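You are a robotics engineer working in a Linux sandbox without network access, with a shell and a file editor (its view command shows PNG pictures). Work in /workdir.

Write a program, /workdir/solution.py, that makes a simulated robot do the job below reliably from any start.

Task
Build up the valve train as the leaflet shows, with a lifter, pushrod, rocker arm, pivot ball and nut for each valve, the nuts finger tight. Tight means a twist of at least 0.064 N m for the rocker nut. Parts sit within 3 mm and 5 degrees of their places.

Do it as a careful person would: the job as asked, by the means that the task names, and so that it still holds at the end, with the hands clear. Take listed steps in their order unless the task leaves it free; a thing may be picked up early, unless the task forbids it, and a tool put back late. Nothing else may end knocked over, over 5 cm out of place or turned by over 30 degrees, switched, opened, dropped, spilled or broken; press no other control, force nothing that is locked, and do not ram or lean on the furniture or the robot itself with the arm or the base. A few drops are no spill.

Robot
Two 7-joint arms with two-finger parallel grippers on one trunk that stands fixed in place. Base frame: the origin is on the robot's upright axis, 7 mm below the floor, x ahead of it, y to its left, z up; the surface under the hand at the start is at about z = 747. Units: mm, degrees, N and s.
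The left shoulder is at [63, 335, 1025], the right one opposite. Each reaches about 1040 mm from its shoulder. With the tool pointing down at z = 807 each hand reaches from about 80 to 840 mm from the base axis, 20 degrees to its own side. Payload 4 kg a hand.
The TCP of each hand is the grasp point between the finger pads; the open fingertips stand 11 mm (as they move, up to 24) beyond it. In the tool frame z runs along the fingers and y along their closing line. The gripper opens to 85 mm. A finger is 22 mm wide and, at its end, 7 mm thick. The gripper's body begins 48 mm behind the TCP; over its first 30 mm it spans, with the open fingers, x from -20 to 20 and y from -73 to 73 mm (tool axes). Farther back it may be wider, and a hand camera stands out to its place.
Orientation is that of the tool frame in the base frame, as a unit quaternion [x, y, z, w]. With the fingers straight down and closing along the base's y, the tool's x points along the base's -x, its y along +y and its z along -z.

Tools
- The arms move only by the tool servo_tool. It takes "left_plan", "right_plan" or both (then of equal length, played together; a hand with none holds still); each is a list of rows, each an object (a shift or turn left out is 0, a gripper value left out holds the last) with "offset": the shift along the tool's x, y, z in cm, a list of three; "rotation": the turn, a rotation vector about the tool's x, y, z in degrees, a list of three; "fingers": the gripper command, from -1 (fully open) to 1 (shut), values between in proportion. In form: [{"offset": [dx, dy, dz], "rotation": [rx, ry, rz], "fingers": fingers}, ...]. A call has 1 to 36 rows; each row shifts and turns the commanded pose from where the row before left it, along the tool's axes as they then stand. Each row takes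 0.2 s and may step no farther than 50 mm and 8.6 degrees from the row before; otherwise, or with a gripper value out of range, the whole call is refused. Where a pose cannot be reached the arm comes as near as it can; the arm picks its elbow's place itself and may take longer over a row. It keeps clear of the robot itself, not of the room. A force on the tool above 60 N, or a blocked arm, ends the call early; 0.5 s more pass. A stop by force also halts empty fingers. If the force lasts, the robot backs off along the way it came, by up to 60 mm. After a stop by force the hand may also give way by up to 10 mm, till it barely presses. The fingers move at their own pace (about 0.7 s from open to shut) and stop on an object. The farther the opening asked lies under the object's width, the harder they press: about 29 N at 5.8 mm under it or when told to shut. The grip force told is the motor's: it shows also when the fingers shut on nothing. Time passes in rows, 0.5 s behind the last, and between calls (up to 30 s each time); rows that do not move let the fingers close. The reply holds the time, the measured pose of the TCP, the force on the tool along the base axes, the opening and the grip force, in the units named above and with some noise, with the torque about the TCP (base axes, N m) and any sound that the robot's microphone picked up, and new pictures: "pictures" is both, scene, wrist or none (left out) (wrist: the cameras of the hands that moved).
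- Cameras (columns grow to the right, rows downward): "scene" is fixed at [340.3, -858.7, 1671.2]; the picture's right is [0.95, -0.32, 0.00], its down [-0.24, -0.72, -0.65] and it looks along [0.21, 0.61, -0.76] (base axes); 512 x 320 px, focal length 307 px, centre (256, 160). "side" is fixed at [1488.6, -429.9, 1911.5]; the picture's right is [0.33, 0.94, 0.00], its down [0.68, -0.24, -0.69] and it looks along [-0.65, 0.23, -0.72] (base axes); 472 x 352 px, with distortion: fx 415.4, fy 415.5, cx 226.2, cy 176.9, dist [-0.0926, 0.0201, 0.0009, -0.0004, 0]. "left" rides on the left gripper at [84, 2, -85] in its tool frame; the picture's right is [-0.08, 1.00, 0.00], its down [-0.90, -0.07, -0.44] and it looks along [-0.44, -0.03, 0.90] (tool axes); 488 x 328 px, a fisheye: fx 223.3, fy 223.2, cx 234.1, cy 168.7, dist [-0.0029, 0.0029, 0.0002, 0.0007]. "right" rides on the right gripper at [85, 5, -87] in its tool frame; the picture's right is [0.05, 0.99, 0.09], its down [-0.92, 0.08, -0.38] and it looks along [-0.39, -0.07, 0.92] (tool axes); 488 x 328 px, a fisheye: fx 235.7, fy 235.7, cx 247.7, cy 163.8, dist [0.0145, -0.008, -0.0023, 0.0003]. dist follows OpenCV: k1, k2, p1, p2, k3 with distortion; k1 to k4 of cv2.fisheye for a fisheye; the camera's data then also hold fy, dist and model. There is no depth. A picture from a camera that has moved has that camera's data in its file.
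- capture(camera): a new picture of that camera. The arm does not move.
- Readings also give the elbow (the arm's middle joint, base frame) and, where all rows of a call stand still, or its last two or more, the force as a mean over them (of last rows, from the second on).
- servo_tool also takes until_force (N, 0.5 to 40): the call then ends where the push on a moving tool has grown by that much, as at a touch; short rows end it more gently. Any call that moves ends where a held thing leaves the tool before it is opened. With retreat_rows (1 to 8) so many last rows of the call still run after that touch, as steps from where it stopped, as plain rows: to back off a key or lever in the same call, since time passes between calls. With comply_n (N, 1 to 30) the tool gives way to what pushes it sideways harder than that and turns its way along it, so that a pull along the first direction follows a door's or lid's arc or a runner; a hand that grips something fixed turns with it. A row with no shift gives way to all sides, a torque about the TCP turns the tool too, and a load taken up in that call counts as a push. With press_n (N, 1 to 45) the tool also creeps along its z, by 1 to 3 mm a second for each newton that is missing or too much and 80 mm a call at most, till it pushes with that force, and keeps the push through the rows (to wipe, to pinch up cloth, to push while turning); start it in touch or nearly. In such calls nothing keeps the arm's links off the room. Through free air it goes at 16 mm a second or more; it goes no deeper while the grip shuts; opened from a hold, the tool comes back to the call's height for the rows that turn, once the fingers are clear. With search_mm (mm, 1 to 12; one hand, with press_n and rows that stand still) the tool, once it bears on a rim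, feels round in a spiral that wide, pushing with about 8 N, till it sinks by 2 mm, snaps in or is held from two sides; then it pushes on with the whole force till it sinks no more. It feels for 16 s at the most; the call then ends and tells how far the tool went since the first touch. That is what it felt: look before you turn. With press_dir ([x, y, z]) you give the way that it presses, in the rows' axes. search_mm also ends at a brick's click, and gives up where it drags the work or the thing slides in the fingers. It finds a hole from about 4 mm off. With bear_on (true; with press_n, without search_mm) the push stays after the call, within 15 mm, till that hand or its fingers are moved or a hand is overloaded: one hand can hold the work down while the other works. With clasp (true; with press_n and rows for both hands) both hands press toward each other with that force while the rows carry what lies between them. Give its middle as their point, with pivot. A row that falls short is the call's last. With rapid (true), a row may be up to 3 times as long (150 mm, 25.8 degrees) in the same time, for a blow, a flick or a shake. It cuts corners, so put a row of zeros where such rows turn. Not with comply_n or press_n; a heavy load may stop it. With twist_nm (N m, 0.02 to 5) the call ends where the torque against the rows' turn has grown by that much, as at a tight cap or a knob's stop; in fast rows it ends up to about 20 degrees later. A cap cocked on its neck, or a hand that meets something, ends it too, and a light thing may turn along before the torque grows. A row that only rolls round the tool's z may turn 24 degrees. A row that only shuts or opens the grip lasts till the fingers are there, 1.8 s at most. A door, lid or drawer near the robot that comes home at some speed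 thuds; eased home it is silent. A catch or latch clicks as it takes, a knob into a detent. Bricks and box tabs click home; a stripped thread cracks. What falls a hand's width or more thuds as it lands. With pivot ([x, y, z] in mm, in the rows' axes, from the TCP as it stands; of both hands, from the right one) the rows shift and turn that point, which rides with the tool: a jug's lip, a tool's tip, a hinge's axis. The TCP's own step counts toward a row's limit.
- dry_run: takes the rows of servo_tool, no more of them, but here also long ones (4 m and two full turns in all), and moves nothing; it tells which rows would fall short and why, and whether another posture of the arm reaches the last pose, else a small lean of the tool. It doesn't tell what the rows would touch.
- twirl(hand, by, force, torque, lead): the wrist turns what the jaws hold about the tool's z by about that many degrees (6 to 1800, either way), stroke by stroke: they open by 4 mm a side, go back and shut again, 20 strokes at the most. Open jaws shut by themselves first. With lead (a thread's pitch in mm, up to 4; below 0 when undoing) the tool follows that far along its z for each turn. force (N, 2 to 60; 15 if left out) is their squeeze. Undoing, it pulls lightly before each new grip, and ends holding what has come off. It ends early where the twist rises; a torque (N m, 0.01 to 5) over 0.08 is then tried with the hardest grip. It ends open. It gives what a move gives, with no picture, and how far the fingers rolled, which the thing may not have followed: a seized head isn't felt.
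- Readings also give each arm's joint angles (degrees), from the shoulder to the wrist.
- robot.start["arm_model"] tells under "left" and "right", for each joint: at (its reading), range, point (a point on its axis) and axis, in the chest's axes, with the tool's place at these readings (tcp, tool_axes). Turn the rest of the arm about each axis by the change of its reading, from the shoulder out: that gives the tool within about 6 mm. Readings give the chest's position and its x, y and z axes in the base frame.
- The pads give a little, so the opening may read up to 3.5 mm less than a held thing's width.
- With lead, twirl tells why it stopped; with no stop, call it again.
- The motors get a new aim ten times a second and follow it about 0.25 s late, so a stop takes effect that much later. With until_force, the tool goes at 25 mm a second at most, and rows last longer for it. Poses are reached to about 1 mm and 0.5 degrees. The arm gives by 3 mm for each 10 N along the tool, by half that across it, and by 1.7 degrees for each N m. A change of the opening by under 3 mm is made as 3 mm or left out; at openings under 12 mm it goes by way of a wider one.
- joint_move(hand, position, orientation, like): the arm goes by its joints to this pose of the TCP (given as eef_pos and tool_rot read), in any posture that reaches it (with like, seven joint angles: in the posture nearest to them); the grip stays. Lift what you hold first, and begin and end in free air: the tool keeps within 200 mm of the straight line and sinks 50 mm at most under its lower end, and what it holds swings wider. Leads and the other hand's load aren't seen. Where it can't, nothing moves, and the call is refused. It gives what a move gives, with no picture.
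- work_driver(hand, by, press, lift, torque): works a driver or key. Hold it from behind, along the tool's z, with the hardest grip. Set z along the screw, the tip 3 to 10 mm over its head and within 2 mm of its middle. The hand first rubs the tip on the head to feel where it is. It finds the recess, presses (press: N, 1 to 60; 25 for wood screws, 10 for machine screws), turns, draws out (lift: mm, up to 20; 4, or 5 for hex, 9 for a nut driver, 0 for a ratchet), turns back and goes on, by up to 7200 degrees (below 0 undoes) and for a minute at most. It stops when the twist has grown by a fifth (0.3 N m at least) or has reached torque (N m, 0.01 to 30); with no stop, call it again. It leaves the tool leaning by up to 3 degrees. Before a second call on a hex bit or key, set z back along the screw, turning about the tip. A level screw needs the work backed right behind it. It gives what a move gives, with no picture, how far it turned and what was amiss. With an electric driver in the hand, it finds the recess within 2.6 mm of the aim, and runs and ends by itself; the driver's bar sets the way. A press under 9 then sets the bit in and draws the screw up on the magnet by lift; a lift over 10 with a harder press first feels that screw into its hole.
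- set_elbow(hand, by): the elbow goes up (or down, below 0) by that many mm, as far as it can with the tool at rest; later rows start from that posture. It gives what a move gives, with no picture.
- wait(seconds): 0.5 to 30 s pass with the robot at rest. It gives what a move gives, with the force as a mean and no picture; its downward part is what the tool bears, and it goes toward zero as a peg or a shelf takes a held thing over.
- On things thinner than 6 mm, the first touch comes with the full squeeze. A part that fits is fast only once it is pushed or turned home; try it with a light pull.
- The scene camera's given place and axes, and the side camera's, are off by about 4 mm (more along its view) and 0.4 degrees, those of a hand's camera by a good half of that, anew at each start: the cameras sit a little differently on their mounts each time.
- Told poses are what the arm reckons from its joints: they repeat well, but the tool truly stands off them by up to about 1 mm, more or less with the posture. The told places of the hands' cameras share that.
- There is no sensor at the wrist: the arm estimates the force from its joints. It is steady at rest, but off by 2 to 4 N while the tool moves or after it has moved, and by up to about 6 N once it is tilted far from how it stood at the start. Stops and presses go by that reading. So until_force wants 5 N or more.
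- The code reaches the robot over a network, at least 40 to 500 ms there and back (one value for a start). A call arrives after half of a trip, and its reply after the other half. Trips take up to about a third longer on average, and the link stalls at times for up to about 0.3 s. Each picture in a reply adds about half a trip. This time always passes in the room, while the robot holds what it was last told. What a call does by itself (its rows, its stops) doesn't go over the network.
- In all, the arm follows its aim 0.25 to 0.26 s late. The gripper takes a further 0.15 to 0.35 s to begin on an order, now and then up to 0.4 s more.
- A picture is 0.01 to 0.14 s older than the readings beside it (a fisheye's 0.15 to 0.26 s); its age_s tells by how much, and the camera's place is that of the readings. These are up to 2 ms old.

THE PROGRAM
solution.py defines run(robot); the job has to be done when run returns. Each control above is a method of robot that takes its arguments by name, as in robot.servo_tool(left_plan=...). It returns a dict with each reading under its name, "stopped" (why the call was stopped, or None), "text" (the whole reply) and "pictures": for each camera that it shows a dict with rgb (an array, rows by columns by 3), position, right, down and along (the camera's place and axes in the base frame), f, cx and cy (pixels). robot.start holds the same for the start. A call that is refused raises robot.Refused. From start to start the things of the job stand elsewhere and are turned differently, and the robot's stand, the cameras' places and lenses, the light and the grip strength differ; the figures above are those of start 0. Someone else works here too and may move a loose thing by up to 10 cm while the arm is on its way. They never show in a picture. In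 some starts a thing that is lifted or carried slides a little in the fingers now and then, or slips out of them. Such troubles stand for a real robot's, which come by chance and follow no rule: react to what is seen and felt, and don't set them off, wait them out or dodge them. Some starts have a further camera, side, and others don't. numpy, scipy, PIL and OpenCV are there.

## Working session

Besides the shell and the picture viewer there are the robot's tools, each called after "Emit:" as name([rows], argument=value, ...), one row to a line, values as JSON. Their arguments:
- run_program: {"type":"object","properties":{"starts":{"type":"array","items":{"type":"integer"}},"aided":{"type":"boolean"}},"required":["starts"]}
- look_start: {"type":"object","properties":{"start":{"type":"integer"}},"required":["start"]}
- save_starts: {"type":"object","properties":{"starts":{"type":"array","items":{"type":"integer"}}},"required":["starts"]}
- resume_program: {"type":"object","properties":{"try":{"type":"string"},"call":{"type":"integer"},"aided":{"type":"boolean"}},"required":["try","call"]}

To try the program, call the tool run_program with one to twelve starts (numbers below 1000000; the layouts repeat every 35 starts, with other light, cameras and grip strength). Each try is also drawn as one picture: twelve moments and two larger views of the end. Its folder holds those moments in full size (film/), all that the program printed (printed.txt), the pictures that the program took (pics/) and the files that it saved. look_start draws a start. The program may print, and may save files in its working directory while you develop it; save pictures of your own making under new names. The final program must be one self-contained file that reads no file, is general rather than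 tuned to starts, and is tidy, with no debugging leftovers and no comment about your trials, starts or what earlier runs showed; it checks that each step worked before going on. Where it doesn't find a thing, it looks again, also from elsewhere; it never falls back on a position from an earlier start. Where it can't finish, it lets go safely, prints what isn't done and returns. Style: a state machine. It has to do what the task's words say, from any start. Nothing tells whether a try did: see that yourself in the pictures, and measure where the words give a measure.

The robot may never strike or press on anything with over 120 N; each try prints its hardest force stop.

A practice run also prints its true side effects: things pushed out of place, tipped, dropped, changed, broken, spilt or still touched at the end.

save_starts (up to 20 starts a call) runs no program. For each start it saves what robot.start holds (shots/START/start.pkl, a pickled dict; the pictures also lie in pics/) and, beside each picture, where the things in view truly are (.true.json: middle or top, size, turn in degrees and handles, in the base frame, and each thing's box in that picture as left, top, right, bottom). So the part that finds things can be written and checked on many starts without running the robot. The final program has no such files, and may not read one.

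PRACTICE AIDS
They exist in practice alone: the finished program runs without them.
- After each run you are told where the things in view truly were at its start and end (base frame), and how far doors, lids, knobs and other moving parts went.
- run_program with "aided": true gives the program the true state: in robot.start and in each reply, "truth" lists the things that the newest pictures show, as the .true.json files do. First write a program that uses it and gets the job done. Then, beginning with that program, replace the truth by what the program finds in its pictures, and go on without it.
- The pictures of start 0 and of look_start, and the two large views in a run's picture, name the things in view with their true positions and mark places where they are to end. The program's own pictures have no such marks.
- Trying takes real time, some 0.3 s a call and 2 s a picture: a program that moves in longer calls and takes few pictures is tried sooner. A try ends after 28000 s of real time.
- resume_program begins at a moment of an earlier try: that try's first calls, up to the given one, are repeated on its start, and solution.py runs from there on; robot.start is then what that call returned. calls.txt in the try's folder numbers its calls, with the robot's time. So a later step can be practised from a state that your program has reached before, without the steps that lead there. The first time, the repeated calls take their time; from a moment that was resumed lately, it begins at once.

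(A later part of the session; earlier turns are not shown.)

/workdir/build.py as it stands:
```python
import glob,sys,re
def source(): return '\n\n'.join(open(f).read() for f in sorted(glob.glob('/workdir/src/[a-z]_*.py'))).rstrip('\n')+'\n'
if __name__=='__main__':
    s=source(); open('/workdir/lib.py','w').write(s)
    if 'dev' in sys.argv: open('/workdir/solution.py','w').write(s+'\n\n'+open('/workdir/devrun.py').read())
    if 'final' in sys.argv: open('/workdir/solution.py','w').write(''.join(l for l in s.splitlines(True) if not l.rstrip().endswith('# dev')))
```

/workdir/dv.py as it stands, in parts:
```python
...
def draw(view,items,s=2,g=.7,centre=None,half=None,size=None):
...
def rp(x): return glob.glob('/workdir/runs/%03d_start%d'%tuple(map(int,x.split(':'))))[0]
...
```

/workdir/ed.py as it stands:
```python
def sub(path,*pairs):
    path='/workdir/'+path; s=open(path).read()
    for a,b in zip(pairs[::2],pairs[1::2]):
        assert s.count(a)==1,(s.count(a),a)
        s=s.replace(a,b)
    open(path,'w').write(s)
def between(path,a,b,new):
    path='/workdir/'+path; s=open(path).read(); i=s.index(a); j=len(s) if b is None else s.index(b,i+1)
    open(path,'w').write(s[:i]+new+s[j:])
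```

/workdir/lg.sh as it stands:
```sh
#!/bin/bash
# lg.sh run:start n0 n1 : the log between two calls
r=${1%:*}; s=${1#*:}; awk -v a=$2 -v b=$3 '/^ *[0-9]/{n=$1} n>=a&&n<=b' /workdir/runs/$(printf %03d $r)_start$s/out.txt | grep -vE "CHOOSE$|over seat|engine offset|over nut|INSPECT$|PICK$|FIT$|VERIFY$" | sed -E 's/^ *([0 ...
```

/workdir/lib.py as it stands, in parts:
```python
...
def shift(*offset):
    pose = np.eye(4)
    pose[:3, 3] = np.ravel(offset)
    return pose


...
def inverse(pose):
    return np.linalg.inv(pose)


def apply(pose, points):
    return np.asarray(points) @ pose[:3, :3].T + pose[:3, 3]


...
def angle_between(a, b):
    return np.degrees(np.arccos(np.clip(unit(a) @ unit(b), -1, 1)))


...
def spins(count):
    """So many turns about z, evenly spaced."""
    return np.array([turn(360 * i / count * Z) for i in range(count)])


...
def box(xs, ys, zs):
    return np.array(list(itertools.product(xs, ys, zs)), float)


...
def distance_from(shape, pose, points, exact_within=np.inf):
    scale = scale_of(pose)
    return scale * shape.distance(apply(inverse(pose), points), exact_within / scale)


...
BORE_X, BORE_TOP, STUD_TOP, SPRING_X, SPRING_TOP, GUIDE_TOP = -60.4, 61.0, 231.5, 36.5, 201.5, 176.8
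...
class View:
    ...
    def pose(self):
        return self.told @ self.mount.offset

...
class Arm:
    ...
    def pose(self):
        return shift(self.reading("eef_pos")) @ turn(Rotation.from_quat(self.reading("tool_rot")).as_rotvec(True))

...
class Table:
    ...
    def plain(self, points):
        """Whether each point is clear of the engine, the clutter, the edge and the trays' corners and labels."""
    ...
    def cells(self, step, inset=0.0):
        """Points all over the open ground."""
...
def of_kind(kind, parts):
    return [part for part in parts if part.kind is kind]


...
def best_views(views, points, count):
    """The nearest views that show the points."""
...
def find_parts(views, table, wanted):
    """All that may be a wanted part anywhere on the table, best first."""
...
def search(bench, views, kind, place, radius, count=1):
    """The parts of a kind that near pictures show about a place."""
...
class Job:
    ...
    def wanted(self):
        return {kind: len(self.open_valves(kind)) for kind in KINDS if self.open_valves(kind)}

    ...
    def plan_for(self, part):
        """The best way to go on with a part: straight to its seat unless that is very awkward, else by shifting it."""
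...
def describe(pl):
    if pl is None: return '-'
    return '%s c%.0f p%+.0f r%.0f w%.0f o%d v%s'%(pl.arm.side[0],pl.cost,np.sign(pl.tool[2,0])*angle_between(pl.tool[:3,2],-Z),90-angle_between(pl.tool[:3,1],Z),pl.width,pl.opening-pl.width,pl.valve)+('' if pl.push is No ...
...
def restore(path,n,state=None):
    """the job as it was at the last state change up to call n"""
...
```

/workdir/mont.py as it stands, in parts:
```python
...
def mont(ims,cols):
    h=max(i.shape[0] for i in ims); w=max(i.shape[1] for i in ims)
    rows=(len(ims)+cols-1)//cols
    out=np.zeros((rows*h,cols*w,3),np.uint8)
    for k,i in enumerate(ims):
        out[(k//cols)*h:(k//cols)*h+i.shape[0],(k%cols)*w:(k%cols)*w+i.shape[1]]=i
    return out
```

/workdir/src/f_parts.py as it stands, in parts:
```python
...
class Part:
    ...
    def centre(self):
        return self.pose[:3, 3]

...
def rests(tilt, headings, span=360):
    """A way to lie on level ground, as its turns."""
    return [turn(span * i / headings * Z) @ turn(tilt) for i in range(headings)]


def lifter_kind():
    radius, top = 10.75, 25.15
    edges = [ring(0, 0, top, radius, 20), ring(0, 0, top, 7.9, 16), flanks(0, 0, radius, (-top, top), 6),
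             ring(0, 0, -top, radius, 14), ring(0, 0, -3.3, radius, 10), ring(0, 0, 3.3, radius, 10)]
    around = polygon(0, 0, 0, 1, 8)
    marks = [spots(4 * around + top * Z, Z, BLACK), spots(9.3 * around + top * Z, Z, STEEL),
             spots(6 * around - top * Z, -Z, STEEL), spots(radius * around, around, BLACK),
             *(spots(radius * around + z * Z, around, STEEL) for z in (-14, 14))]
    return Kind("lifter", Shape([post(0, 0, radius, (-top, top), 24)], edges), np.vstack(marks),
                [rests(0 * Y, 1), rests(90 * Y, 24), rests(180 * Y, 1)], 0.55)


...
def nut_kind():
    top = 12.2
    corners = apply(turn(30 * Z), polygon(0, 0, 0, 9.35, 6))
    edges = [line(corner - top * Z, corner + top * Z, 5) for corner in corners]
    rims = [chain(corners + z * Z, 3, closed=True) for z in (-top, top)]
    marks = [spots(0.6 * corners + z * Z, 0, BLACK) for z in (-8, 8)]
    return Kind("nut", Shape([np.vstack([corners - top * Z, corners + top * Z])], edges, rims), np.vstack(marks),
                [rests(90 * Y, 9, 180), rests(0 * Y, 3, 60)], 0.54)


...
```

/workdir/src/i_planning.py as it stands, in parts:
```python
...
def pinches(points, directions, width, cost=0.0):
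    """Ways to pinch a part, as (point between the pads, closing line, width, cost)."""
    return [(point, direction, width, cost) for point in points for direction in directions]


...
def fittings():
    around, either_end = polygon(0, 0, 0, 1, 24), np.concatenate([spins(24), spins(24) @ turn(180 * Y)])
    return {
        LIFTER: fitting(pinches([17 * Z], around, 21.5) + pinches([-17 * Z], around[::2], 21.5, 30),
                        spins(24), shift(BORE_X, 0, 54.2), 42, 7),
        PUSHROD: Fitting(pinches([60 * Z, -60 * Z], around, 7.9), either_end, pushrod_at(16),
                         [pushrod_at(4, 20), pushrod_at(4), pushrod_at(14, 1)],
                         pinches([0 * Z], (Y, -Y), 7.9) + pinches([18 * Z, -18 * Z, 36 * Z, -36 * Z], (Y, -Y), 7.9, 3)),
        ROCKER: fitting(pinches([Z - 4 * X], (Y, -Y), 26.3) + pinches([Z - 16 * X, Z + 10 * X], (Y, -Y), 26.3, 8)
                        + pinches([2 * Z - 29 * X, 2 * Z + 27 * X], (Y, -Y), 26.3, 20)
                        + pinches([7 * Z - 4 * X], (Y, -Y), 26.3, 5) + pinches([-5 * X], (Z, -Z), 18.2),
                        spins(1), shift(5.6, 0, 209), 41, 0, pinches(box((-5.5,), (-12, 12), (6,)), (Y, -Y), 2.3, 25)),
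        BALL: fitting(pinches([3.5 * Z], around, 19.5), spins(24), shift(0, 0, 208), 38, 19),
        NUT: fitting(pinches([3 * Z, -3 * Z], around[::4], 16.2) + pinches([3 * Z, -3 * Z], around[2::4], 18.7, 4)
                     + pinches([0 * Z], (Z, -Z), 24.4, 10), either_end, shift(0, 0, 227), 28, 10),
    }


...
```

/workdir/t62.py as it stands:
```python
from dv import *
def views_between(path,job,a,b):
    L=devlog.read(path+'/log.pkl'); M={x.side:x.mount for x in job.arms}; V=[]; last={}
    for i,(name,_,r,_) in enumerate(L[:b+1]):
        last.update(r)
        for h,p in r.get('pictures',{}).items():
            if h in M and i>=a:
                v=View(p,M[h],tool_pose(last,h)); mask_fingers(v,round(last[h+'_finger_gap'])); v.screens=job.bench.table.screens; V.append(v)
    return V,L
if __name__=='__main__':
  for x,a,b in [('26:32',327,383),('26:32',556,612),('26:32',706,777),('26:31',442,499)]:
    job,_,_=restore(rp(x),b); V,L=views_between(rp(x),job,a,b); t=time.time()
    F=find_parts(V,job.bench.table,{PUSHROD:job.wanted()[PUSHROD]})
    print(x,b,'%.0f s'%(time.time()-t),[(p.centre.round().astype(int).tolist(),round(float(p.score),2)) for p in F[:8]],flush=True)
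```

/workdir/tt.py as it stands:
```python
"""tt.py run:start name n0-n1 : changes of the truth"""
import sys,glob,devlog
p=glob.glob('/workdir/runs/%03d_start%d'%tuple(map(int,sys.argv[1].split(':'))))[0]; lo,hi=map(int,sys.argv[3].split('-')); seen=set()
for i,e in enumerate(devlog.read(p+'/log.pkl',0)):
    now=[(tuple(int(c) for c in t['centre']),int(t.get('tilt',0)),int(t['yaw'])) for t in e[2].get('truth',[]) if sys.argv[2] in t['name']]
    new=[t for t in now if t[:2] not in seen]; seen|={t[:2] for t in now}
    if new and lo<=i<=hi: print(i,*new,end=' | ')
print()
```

```bash
cd /workdir && python ok.py 47 | grep ^122 | sed 's/.*slips/slips/'; python tt.py 47:122 lifter 100-1768 | tr '|' '\n' | tail -8; ./lg.sh 47:122 0 1768 150 | grep -i "SURVEY\|found\|blot\|FIT:" | head -30
```

```text
slips 76:[-162  205  153] 199:[-16 336 176] 358:[ 28 188 320]
 534 ((420, -21, 862), 1, -157) 
 535 ((420, -20, 835), 1, -157) 
 536 ((420, -20, 836), 1, -157) 
 537 ((422, -21, 836), 0, -157) 
 538 ((421, -21, 822), 0, -157) 
 539 ((421, -21, 797), 0, -157) 
 540 ((421, -21, 790), 0, -156) 
 
4 SURVEY
59 blot 21 [ 320.3 -367.5 734. ]
59 blot 18 [694.7 380. 734. ]
59 blot 14 [692.3 268.8 734. ]
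59 blot 9 [673.4 402.5 734. ]
59 found [('piv', 0.53), ('piv', 0.5), ('piv', 0.5), ('piv', 0.5), ('piv', 0.5), ('piv', 0.44), ('piv', 0.38), ('piv', 0.38), ('piv', 0.37), ('piv', 0
FIT: the left hand fell short: stopped (left hand): the held thing left the tool; the commanded pose is now the measured one
79 SURVEY
149 blot 21 [ 320.3 -367.5 734. ]
149 found [('piv', 0.47), ('lif', 0.46), ('lif', 0.44), ('piv', 0.43), ('lif', 0.4), ('piv', 0.39), ('piv', 0.37), ('nut', 0.34)] 28
FIT: the left hand fell short: stopped in row 4 (left hand): the held thing left the tool; the commanded pose is now the measured one
202 SURVEY
274 blot 21 [ 320.3 -367.5 734. ]
274 blot 10 [671.4 402.1 734. ]
274 found [('lif', 0.56), ('piv', 0.54), ('lif', 0.5), ('lif', 0.5), ('piv', 0.5), ('piv', 0.5), ('lif', 0.43), ('lif', 0.43), ('piv', 0.4), ('piv', 0
FIT: the left hand fell short: stopped (left hand): the held thing left the tool; the commanded pose is now the measured one
361 SURVEY
417 blot 21 [ 320.3 -367.5 734. ]
417 blot 18 [675.8 400.8 734. ]
417 blot 10 [335.7 104.9 734. ]
417 blot 9 [471.3 318. 744.6]
417 blot 9 [637.6 144.8 734. ]
417 found [('piv', 0.66), ('piv', 0.64), ('lif', 0.5), ('lif', 0.5), ('lif', 0.5), ('lif', 0.5), ('lif', 0.5), ('piv', 0.5), ('piv', 0.5), ('piv', 0.5
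567 SURVEY
624 blot 20 [ 320.4 -367.8 734. ]
624 blot 19 [676.3 402. 734. ]
624 blot 10 [471.2 317.6 744.6]
624 found [('lif', 0.5), ('lif', 0.5), ('lif', 0.5), ('piv', 0.5), ('piv', 0.5), ('piv', 0.5), ('lif', 0.48), ('lif', 0.48), ('piv', 0.41), ('piv', 0.
665 SURVEY
731 blot 21 [ 320.3 -367.5 734. ]
```

```bash
cd /workdir && python tt.py 47:122 lifter 355-420; cat > t82.py <<'E'
from dv import *
from t62 import views_between
x='47:122'; P=np.array([653,139,760.]); ims=[]
for a,b in [(361,417),(567,624)]:
    job,_,_=restore(rp(x),b); V,L=views_between(rp(x),job,a,b); tb=job.bench.table
    print(apply(inverse(tb.engine),P), 'clutter',distance_from(*tb.clutter,P[None]), 'cells',np.sort(np.linalg.norm(tb.cells(3.5)[:,:2]-P[:2],axis=1))[:1], 'plain',tb.plain(P[None]))
    for v in best_views(V,P[None]+box((0,5),(0,5),(0,5)),4): ims.append(draw(v,[(np.zeros((1,3)),shift(P))],centre=P,half=60,size=280,g=.8))
cv2.imwrite('v/a.png',mont(ims,4))
E
python t82.py;  ./lg.sh 47:122 417 670 190 | grep "inspect\|wide" | head -20
```

```text
355 ((519, 231, 770), 0, 173) | 356 ((518, 231, 921), 0, 173) | 357 ((530, 227, 1020), 12, 173) | 358 ((653, 139, 760), 131, 110) | 
[155.36 185.01  24.56] clutter [4.91] cells [1.81] plain [False]
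[155.36 185.01  24.56] clutter [4.91] cells [1.81] plain [False]
448 inspect lifter [316.3 3.9 760.6] 1.28 [(([ 0.1, 0.2, -0. ]), 1.58)]
479 inspect lifter [675.8 400.8 760.6] 0.50 [(([ 4.7, -22.4, -13.1]), 0.37)]
479 wide [(([680.5, 378.3, 747.5]), 0.37)]
488 inspect lifter [ 320.3 -367.5 771.2] 0.50 []
488 wide [(([ 392.9, -446.6, 762.5]), 0.43)]
496 inspect lifter [471.3 318. 771.2] 0.50 []
496 wide []
502 inspect lifter [637.6 144.8 760.6] 0.50 []
502 wide [(([554.3, 97.1, 756.7]), 0.59)]
510 inspect lifter [335.7 104.9 771.2] 0.50 [(([ -6.6, -5.5, -20.4]), 0.99)]
557 inspect lifter [ 407.4 -193.2 757.8] 0.50 [(([-1. , -0.3, -1.7]), 0.48)]
557 wide [(([ 406.4, -193.4, 756.1]), 0.48), (([ 520.2, -195.5, 756.5]), 0.42), (([ 477. , -193. , 761.8]), 0.42)]
567 inspect lifter [413.8 93.4 758.7] 0.47 [(([-1.2, 4.8, -4.9]), 0.53)]
567 wide [(([412.6, 98.2, 753.8]), 0.53)]
629 inspect lifter [676.3 402. 760.6] 0.50 [(([ 5.3, -23.2, -13.1]), 0.35)]
629 wide [(([681.6, 378.8, 747.5]), 0.35)]
638 inspect lifter [ 320.4 -367.8 771.2] 0.50 []
638 wide [(([ 397. , -445.7, 762.8]), 0.48)]
646 inspect lifter [471.2 317.6 771.2] 0.50 []
646 wide [(([348.7, 302.6, 761.4]), 0.27)]
```

View /workdir/v/a.png

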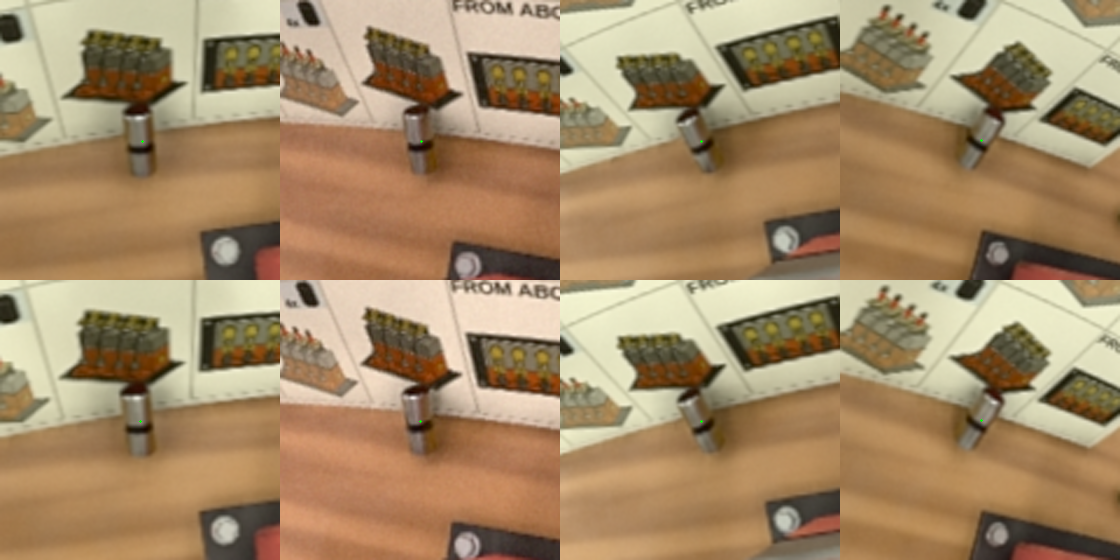

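```bash
cd /workdir && python - <<'E'
from ed import sub
sub('src/f_parts.py','[rests(0 * Y, 1), rests(90 * Y, 24), rests(180 * Y, 1)], 0.55)','[rests(0 * Y, 1), rests(90 * Y, 24), rests(180 * Y, 1), rests(50 * Y, 24) + rests(130 * Y, 24)], 0.55)',
'[rests(90 * Y, 9, 180), rests(0 * Y, 3, 60)], 0.54)','[rests(90 * Y, 9, 180), rests(0 * Y, 3, 60), rests(50 * Y, 16)], 0.54)')
E
cat > t89.py <<'E'
from dv import *
from t62 import views_between
x='47:122'; P=np.array([653,139,760.])
for a,b in [(361,417),(567,624),(665,731)]:
    job,_,_=restore(rp(x),b); V,L=views_between(rp(x),job,a,b); tb=job.bench.table; t=time.time()
    F=find_parts(V,tb,job.wanted())
    print(x,b,'%.0f s'%(time.time()-t),[(p.centre.round().astype(int).tolist(),int(angle_between(p.pose[:3,2],Z)),round(float(p.score),2)) for p in of_kind(LIFTER,F)[:5]],flush=True)
job,_,_=restore(rp(x),502); V,L=views_between(rp(x),job,497,502); b=job.bench
F=search(b,V,LIFTER,P,20); print([(p.centre.round().astype(int).tolist(),int(angle_between(p.pose[:3,2],Z)),round(float(p.score),2)) for p in F])
b.loose.append(F[0]); print(describe(job.plan_for(F[0]))); b.cramped=True; print(describe(job.plan_for(F[0])))
E
python t89.py
```

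```text
47:122 417 30 s [([316, 4, 761], 0, 1.28), ([654, 141, 760], 50, 0.66), ([320, -367, 771], 0, 0.5), ([676, 401, 761], 0, 0.5), ([336, 105, 771], 0, 0.5)]
47:122 624 29 s [([653, 141, 760], 51, 0.64), ([404, 90, 770], 176, 0.53), ([320, -368, 771], 0, 0.5), ([676, 402, 761], 0, 0.5), ([473, 314, 771], 0, 0.5)]
47:122 731 22 s [([654, 140, 760], 129, 0.83), ([404, -194, 754], 95, 0.52), ([553, 95, 758], 99, 0.45), ([412, 95, 756], 93, 0.44)]
[([653, 140, 760], 47, 0.82)]
-
-
```

```bash
cd /workdir && python - <<'E'
from ed import sub
sub('src/i_planning.py','''                        spins(24), shift(BORE_X, 0, 54.2), 42, 7),''','''                        spins(24), shift(BORE_X, 0, 54.2), 42, 7, pinches([10 * Z, -10 * Z], around[::2], 21.5, 20)),''')
E
cat > t89.py <<'E'
from dv import *
from t62 import views_between
x='47:122'; P=np.array([653,139,760.])
job,_,_=restore(rp(x),502); V,L=views_between(rp(x),job,497,502); b=job.bench
F=search(b,V,LIFTER,P,20); print([(p.centre.round().astype(int).tolist(),int(angle_between(p.pose[:3,2],Z)),round(float(p.score),2)) for p in F])
p=F[0]; b.loose.append(p); print(describe(job.plan_for(p))); b.cramped=True; print(describe(job.plan_for(p)))
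print(distance_from(*b.table.clutter,apply(p.pose,box((0,),(0,),(-25,-17,-10,0,10,17,25)))))
E
python t89.py
```

```text
[([653, 140, 760], 47, 0.82)]
l c45 p-10 r0 w23 o16 vNone
l c25 p+15 r-0 w23 o16 vNone
[24.38 18.18 12.75  5.   -1.67 -2.15 -3.79]
```

```bash
cd /workdir && echo "047_start122 567" > resume.txt && echo 790 > stop.txt && python build.py dev
```

```text
(no output)
```

Emit:
resume_program(try="047_start122", call=567, aided=true)

```text
start 122: the program ran to its end; ended at 1808 s after 231 calls; force stops 0; side effects: the hand isn't clear of vt rod2; picture: runs/048_start122/film.png
truly, at the start (base frame, mm): hydraulic lifter middle [316.0, 3.0, 761.0], turned 59.0 degrees; pushrod middle [445.0, 296.0, 819.0], turned -91.0 degrees; pressed rocker arm middle [495.0, -194.0, 752.0], turned 88.0 degrees; pivot ball middle [320.0, -53.0, 740.0], turned -141.0 degrees; hydraulic lifter middle [472.0, 281.0, 771.0], turned -126.0 degrees; pushrod middle [444.0, 243.0, 819.0], turned -91.0 degrees; pressed rocker arm middle [278.0, -232.0, 743.0], turned -168.0 degrees; pivot ball middle [476.0, -400.0, 750.0], turned -29.0 degrees; hydraulic lifter middle [519.0, 231.0, 761.0], turned 173.0 degrees; pushrod middle [443.0, 189.0, 819.0], turned -91.0 degrees; pressed rocker arm middle [290.0, -123.0, 743.0], turned -40.0 degrees; pivot ball middle [623.0, -85.0, 740.0], turned -38.0 degrees; hydraulic lifter middle [327.0, 311.0, 771.0], turned -159.0 degrees; pushrod middle [441.0, 136.0, 819.0], turned -91.0 degrees; pressed rocker arm middle [473.0, -510.0, 743.0], turned 141.0 degrees; pivot ball middle [318.0, -368.0, 743.0], turned 135.0 degrees
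truly, at the end (base frame, mm): hydraulic lifter middle [419.0, -82.0, 790.0], turned 76.0 degrees; pushrod middle [441.0, 35.0, 881.0], turned -109.0 degrees; pressed rocker arm middle [495.0, -194.0, 752.0], turned 88.0 degrees; pivot ball middle [320.0, -53.0, 740.0], turned -141.0 degrees; hydraulic lifter middle [417.0, -138.0, 790.0], turned 55.0 degrees; pushrod middle [438.0, -83.0, 881.0], turned -114.0 degrees; pressed rocker arm middle [278.0, -232.0, 743.0], turned -168.0 degrees; pivot ball middle [476.0, -400.0, 750.0], turned -29.0 degrees; hydraulic lifter middle [422.0, 35.0, 790.0], turned -154.0 degrees; pushrod middle [440.0, -21.0, 881.0], turned 76.0 degrees; pressed rocker arm middle [290.0, -123.0, 743.0], turned -40.0 degrees; pivot ball middle [623.0, -85.0, 740.0], turned -38.0 degrees; hydraulic lifter middle [421.0, -21.0, 790.0], turned -156.0 degrees; pushrod middle [441.0, 136.0, 819.0], turned -91.0 degrees; pressed rocker arm middle [473.0, -510.0, 743.0], turned 141.0 degrees; pivot ball middle [318.0, -368.0, 743.0], turned 135.0 degrees
```

```bash
cd /workdir && rm stop.txt; ./lg.sh 48:122 620 720 130 | grep -v "seated\|touch\|blot" | head -30; echo; ./lg.sh 47:120 655 760 130 | grep -v "seated\|touch\|blot\|trouble\|RECOVER" | head -48
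```

```text
624 found [('lif', 0.65), ('lif', 0.5), ('lif', 0.5), ('lif', 0.5), ('piv', 0.5), ('piv', 0.5), ('piv', 0.5), ('lif', 0.48), ('lif
629 inspect lifter [653.5 140.4 759.6] 0.65 [(([-0.6, -0.5, 0.7]), 0.86)]
631 ends -0.25 3
631 plan r c106 p+40 r0 w23 o16 vNone
640 hover [-0.6 0.5 0. ] 1.04
645 gap 22.4 of 22.8 [0.4 1.2 1.4]
646 SET_DOWN
668 inspect lifter [311. 35.7 763.3] 0.70 [(([ 15.3, -17.5, -18. ]), 1.04)]
677 ends -2.57 4
677 plan r c23 p+20 r0 w23 o16 v3
682 hover [ 0.7 -1. -0. ] 0.99
689 gap 22.8 of 22.8 [-0.8 -0.4 2.9]
696 in hand [0.6 0.9] -1.25 0.91
698 lowered [-0.4 0. -0.2] [ 1. -2.2 -0.6]
714 inspect pushrod [445.3 297.1 819.1] 0.95 [(([ 0.3, -0.3, 0. ]), 1.22)]
714 plan r c2 p-20 r-0 w8 o15 v3
718 hover [0.8 0.3 0. ] 0.87

660 gap 17.6 of 17.6 [ 0.1 -0.8 4.3]
668 in hand [-0. 0.] 1.25 0.71
671 lowered [ 0.2 -0.5 9.7] [-2.9 3.2 1.8]
672 searched [-1. -0.1 2.1] [14.6 -0.6 8.1] 
674 side [ 1.9 0.1 -4.2]
677 side [ 1.8 -0.3 -4. ]
FIT: the nut does not go down into its place
685 in hand [-1.8 -7.2] 85.0 0.76
FIT: the nut has turned in the fingers
693 in hand [0.6 0.9] 2.5 0.57
696 lowered [ 0.3 -0.2 18.6] [-0.9 3.5 2.6]
697 searched [-4.9 11.5 9.1] [-2.2 0.9 3.3] it sank and bears again, or is held from
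698 searched [-12.2 18.8 0.3] [0.3 1.7 3.2] it sank and bears again, or is held from
FIT: the nut does not go down into its place
705 in hand [-0. 0.] 0.0 0.65
708 lowered [-0.8 0.1 18.4] [-1.6 0.5 2.3]
709 searched [ -8.4 -10.7 8.8] [-1.7 1.9 1.3] it sank and bears again, or is held from
710 searched [-13.4 -15. 2.4] [-1.8 4.7 3. ] it sank and bears again, or is held from
FIT: the nut does not go down into its place
715 SET_DOWN
731 inspect nut [333. 130.5 757.6] 0.70 [(([ 1.4, 7.3, -9.6]), 1.15)]
731 plan l c0 p-5 r0 w15 o15 v0
735 hover [-0.2 1. -0. ] 1.39
739 gap 15.6 of 15.3 [-0.4 0.1 -0.6]
748 in hand [-0. -0.9] -2.5 0.79
751 lowered [ 0.5 -0.2 3.4] [-0.1 0. 1.6]
756 TIGHTEN
756 lean 0 left
```

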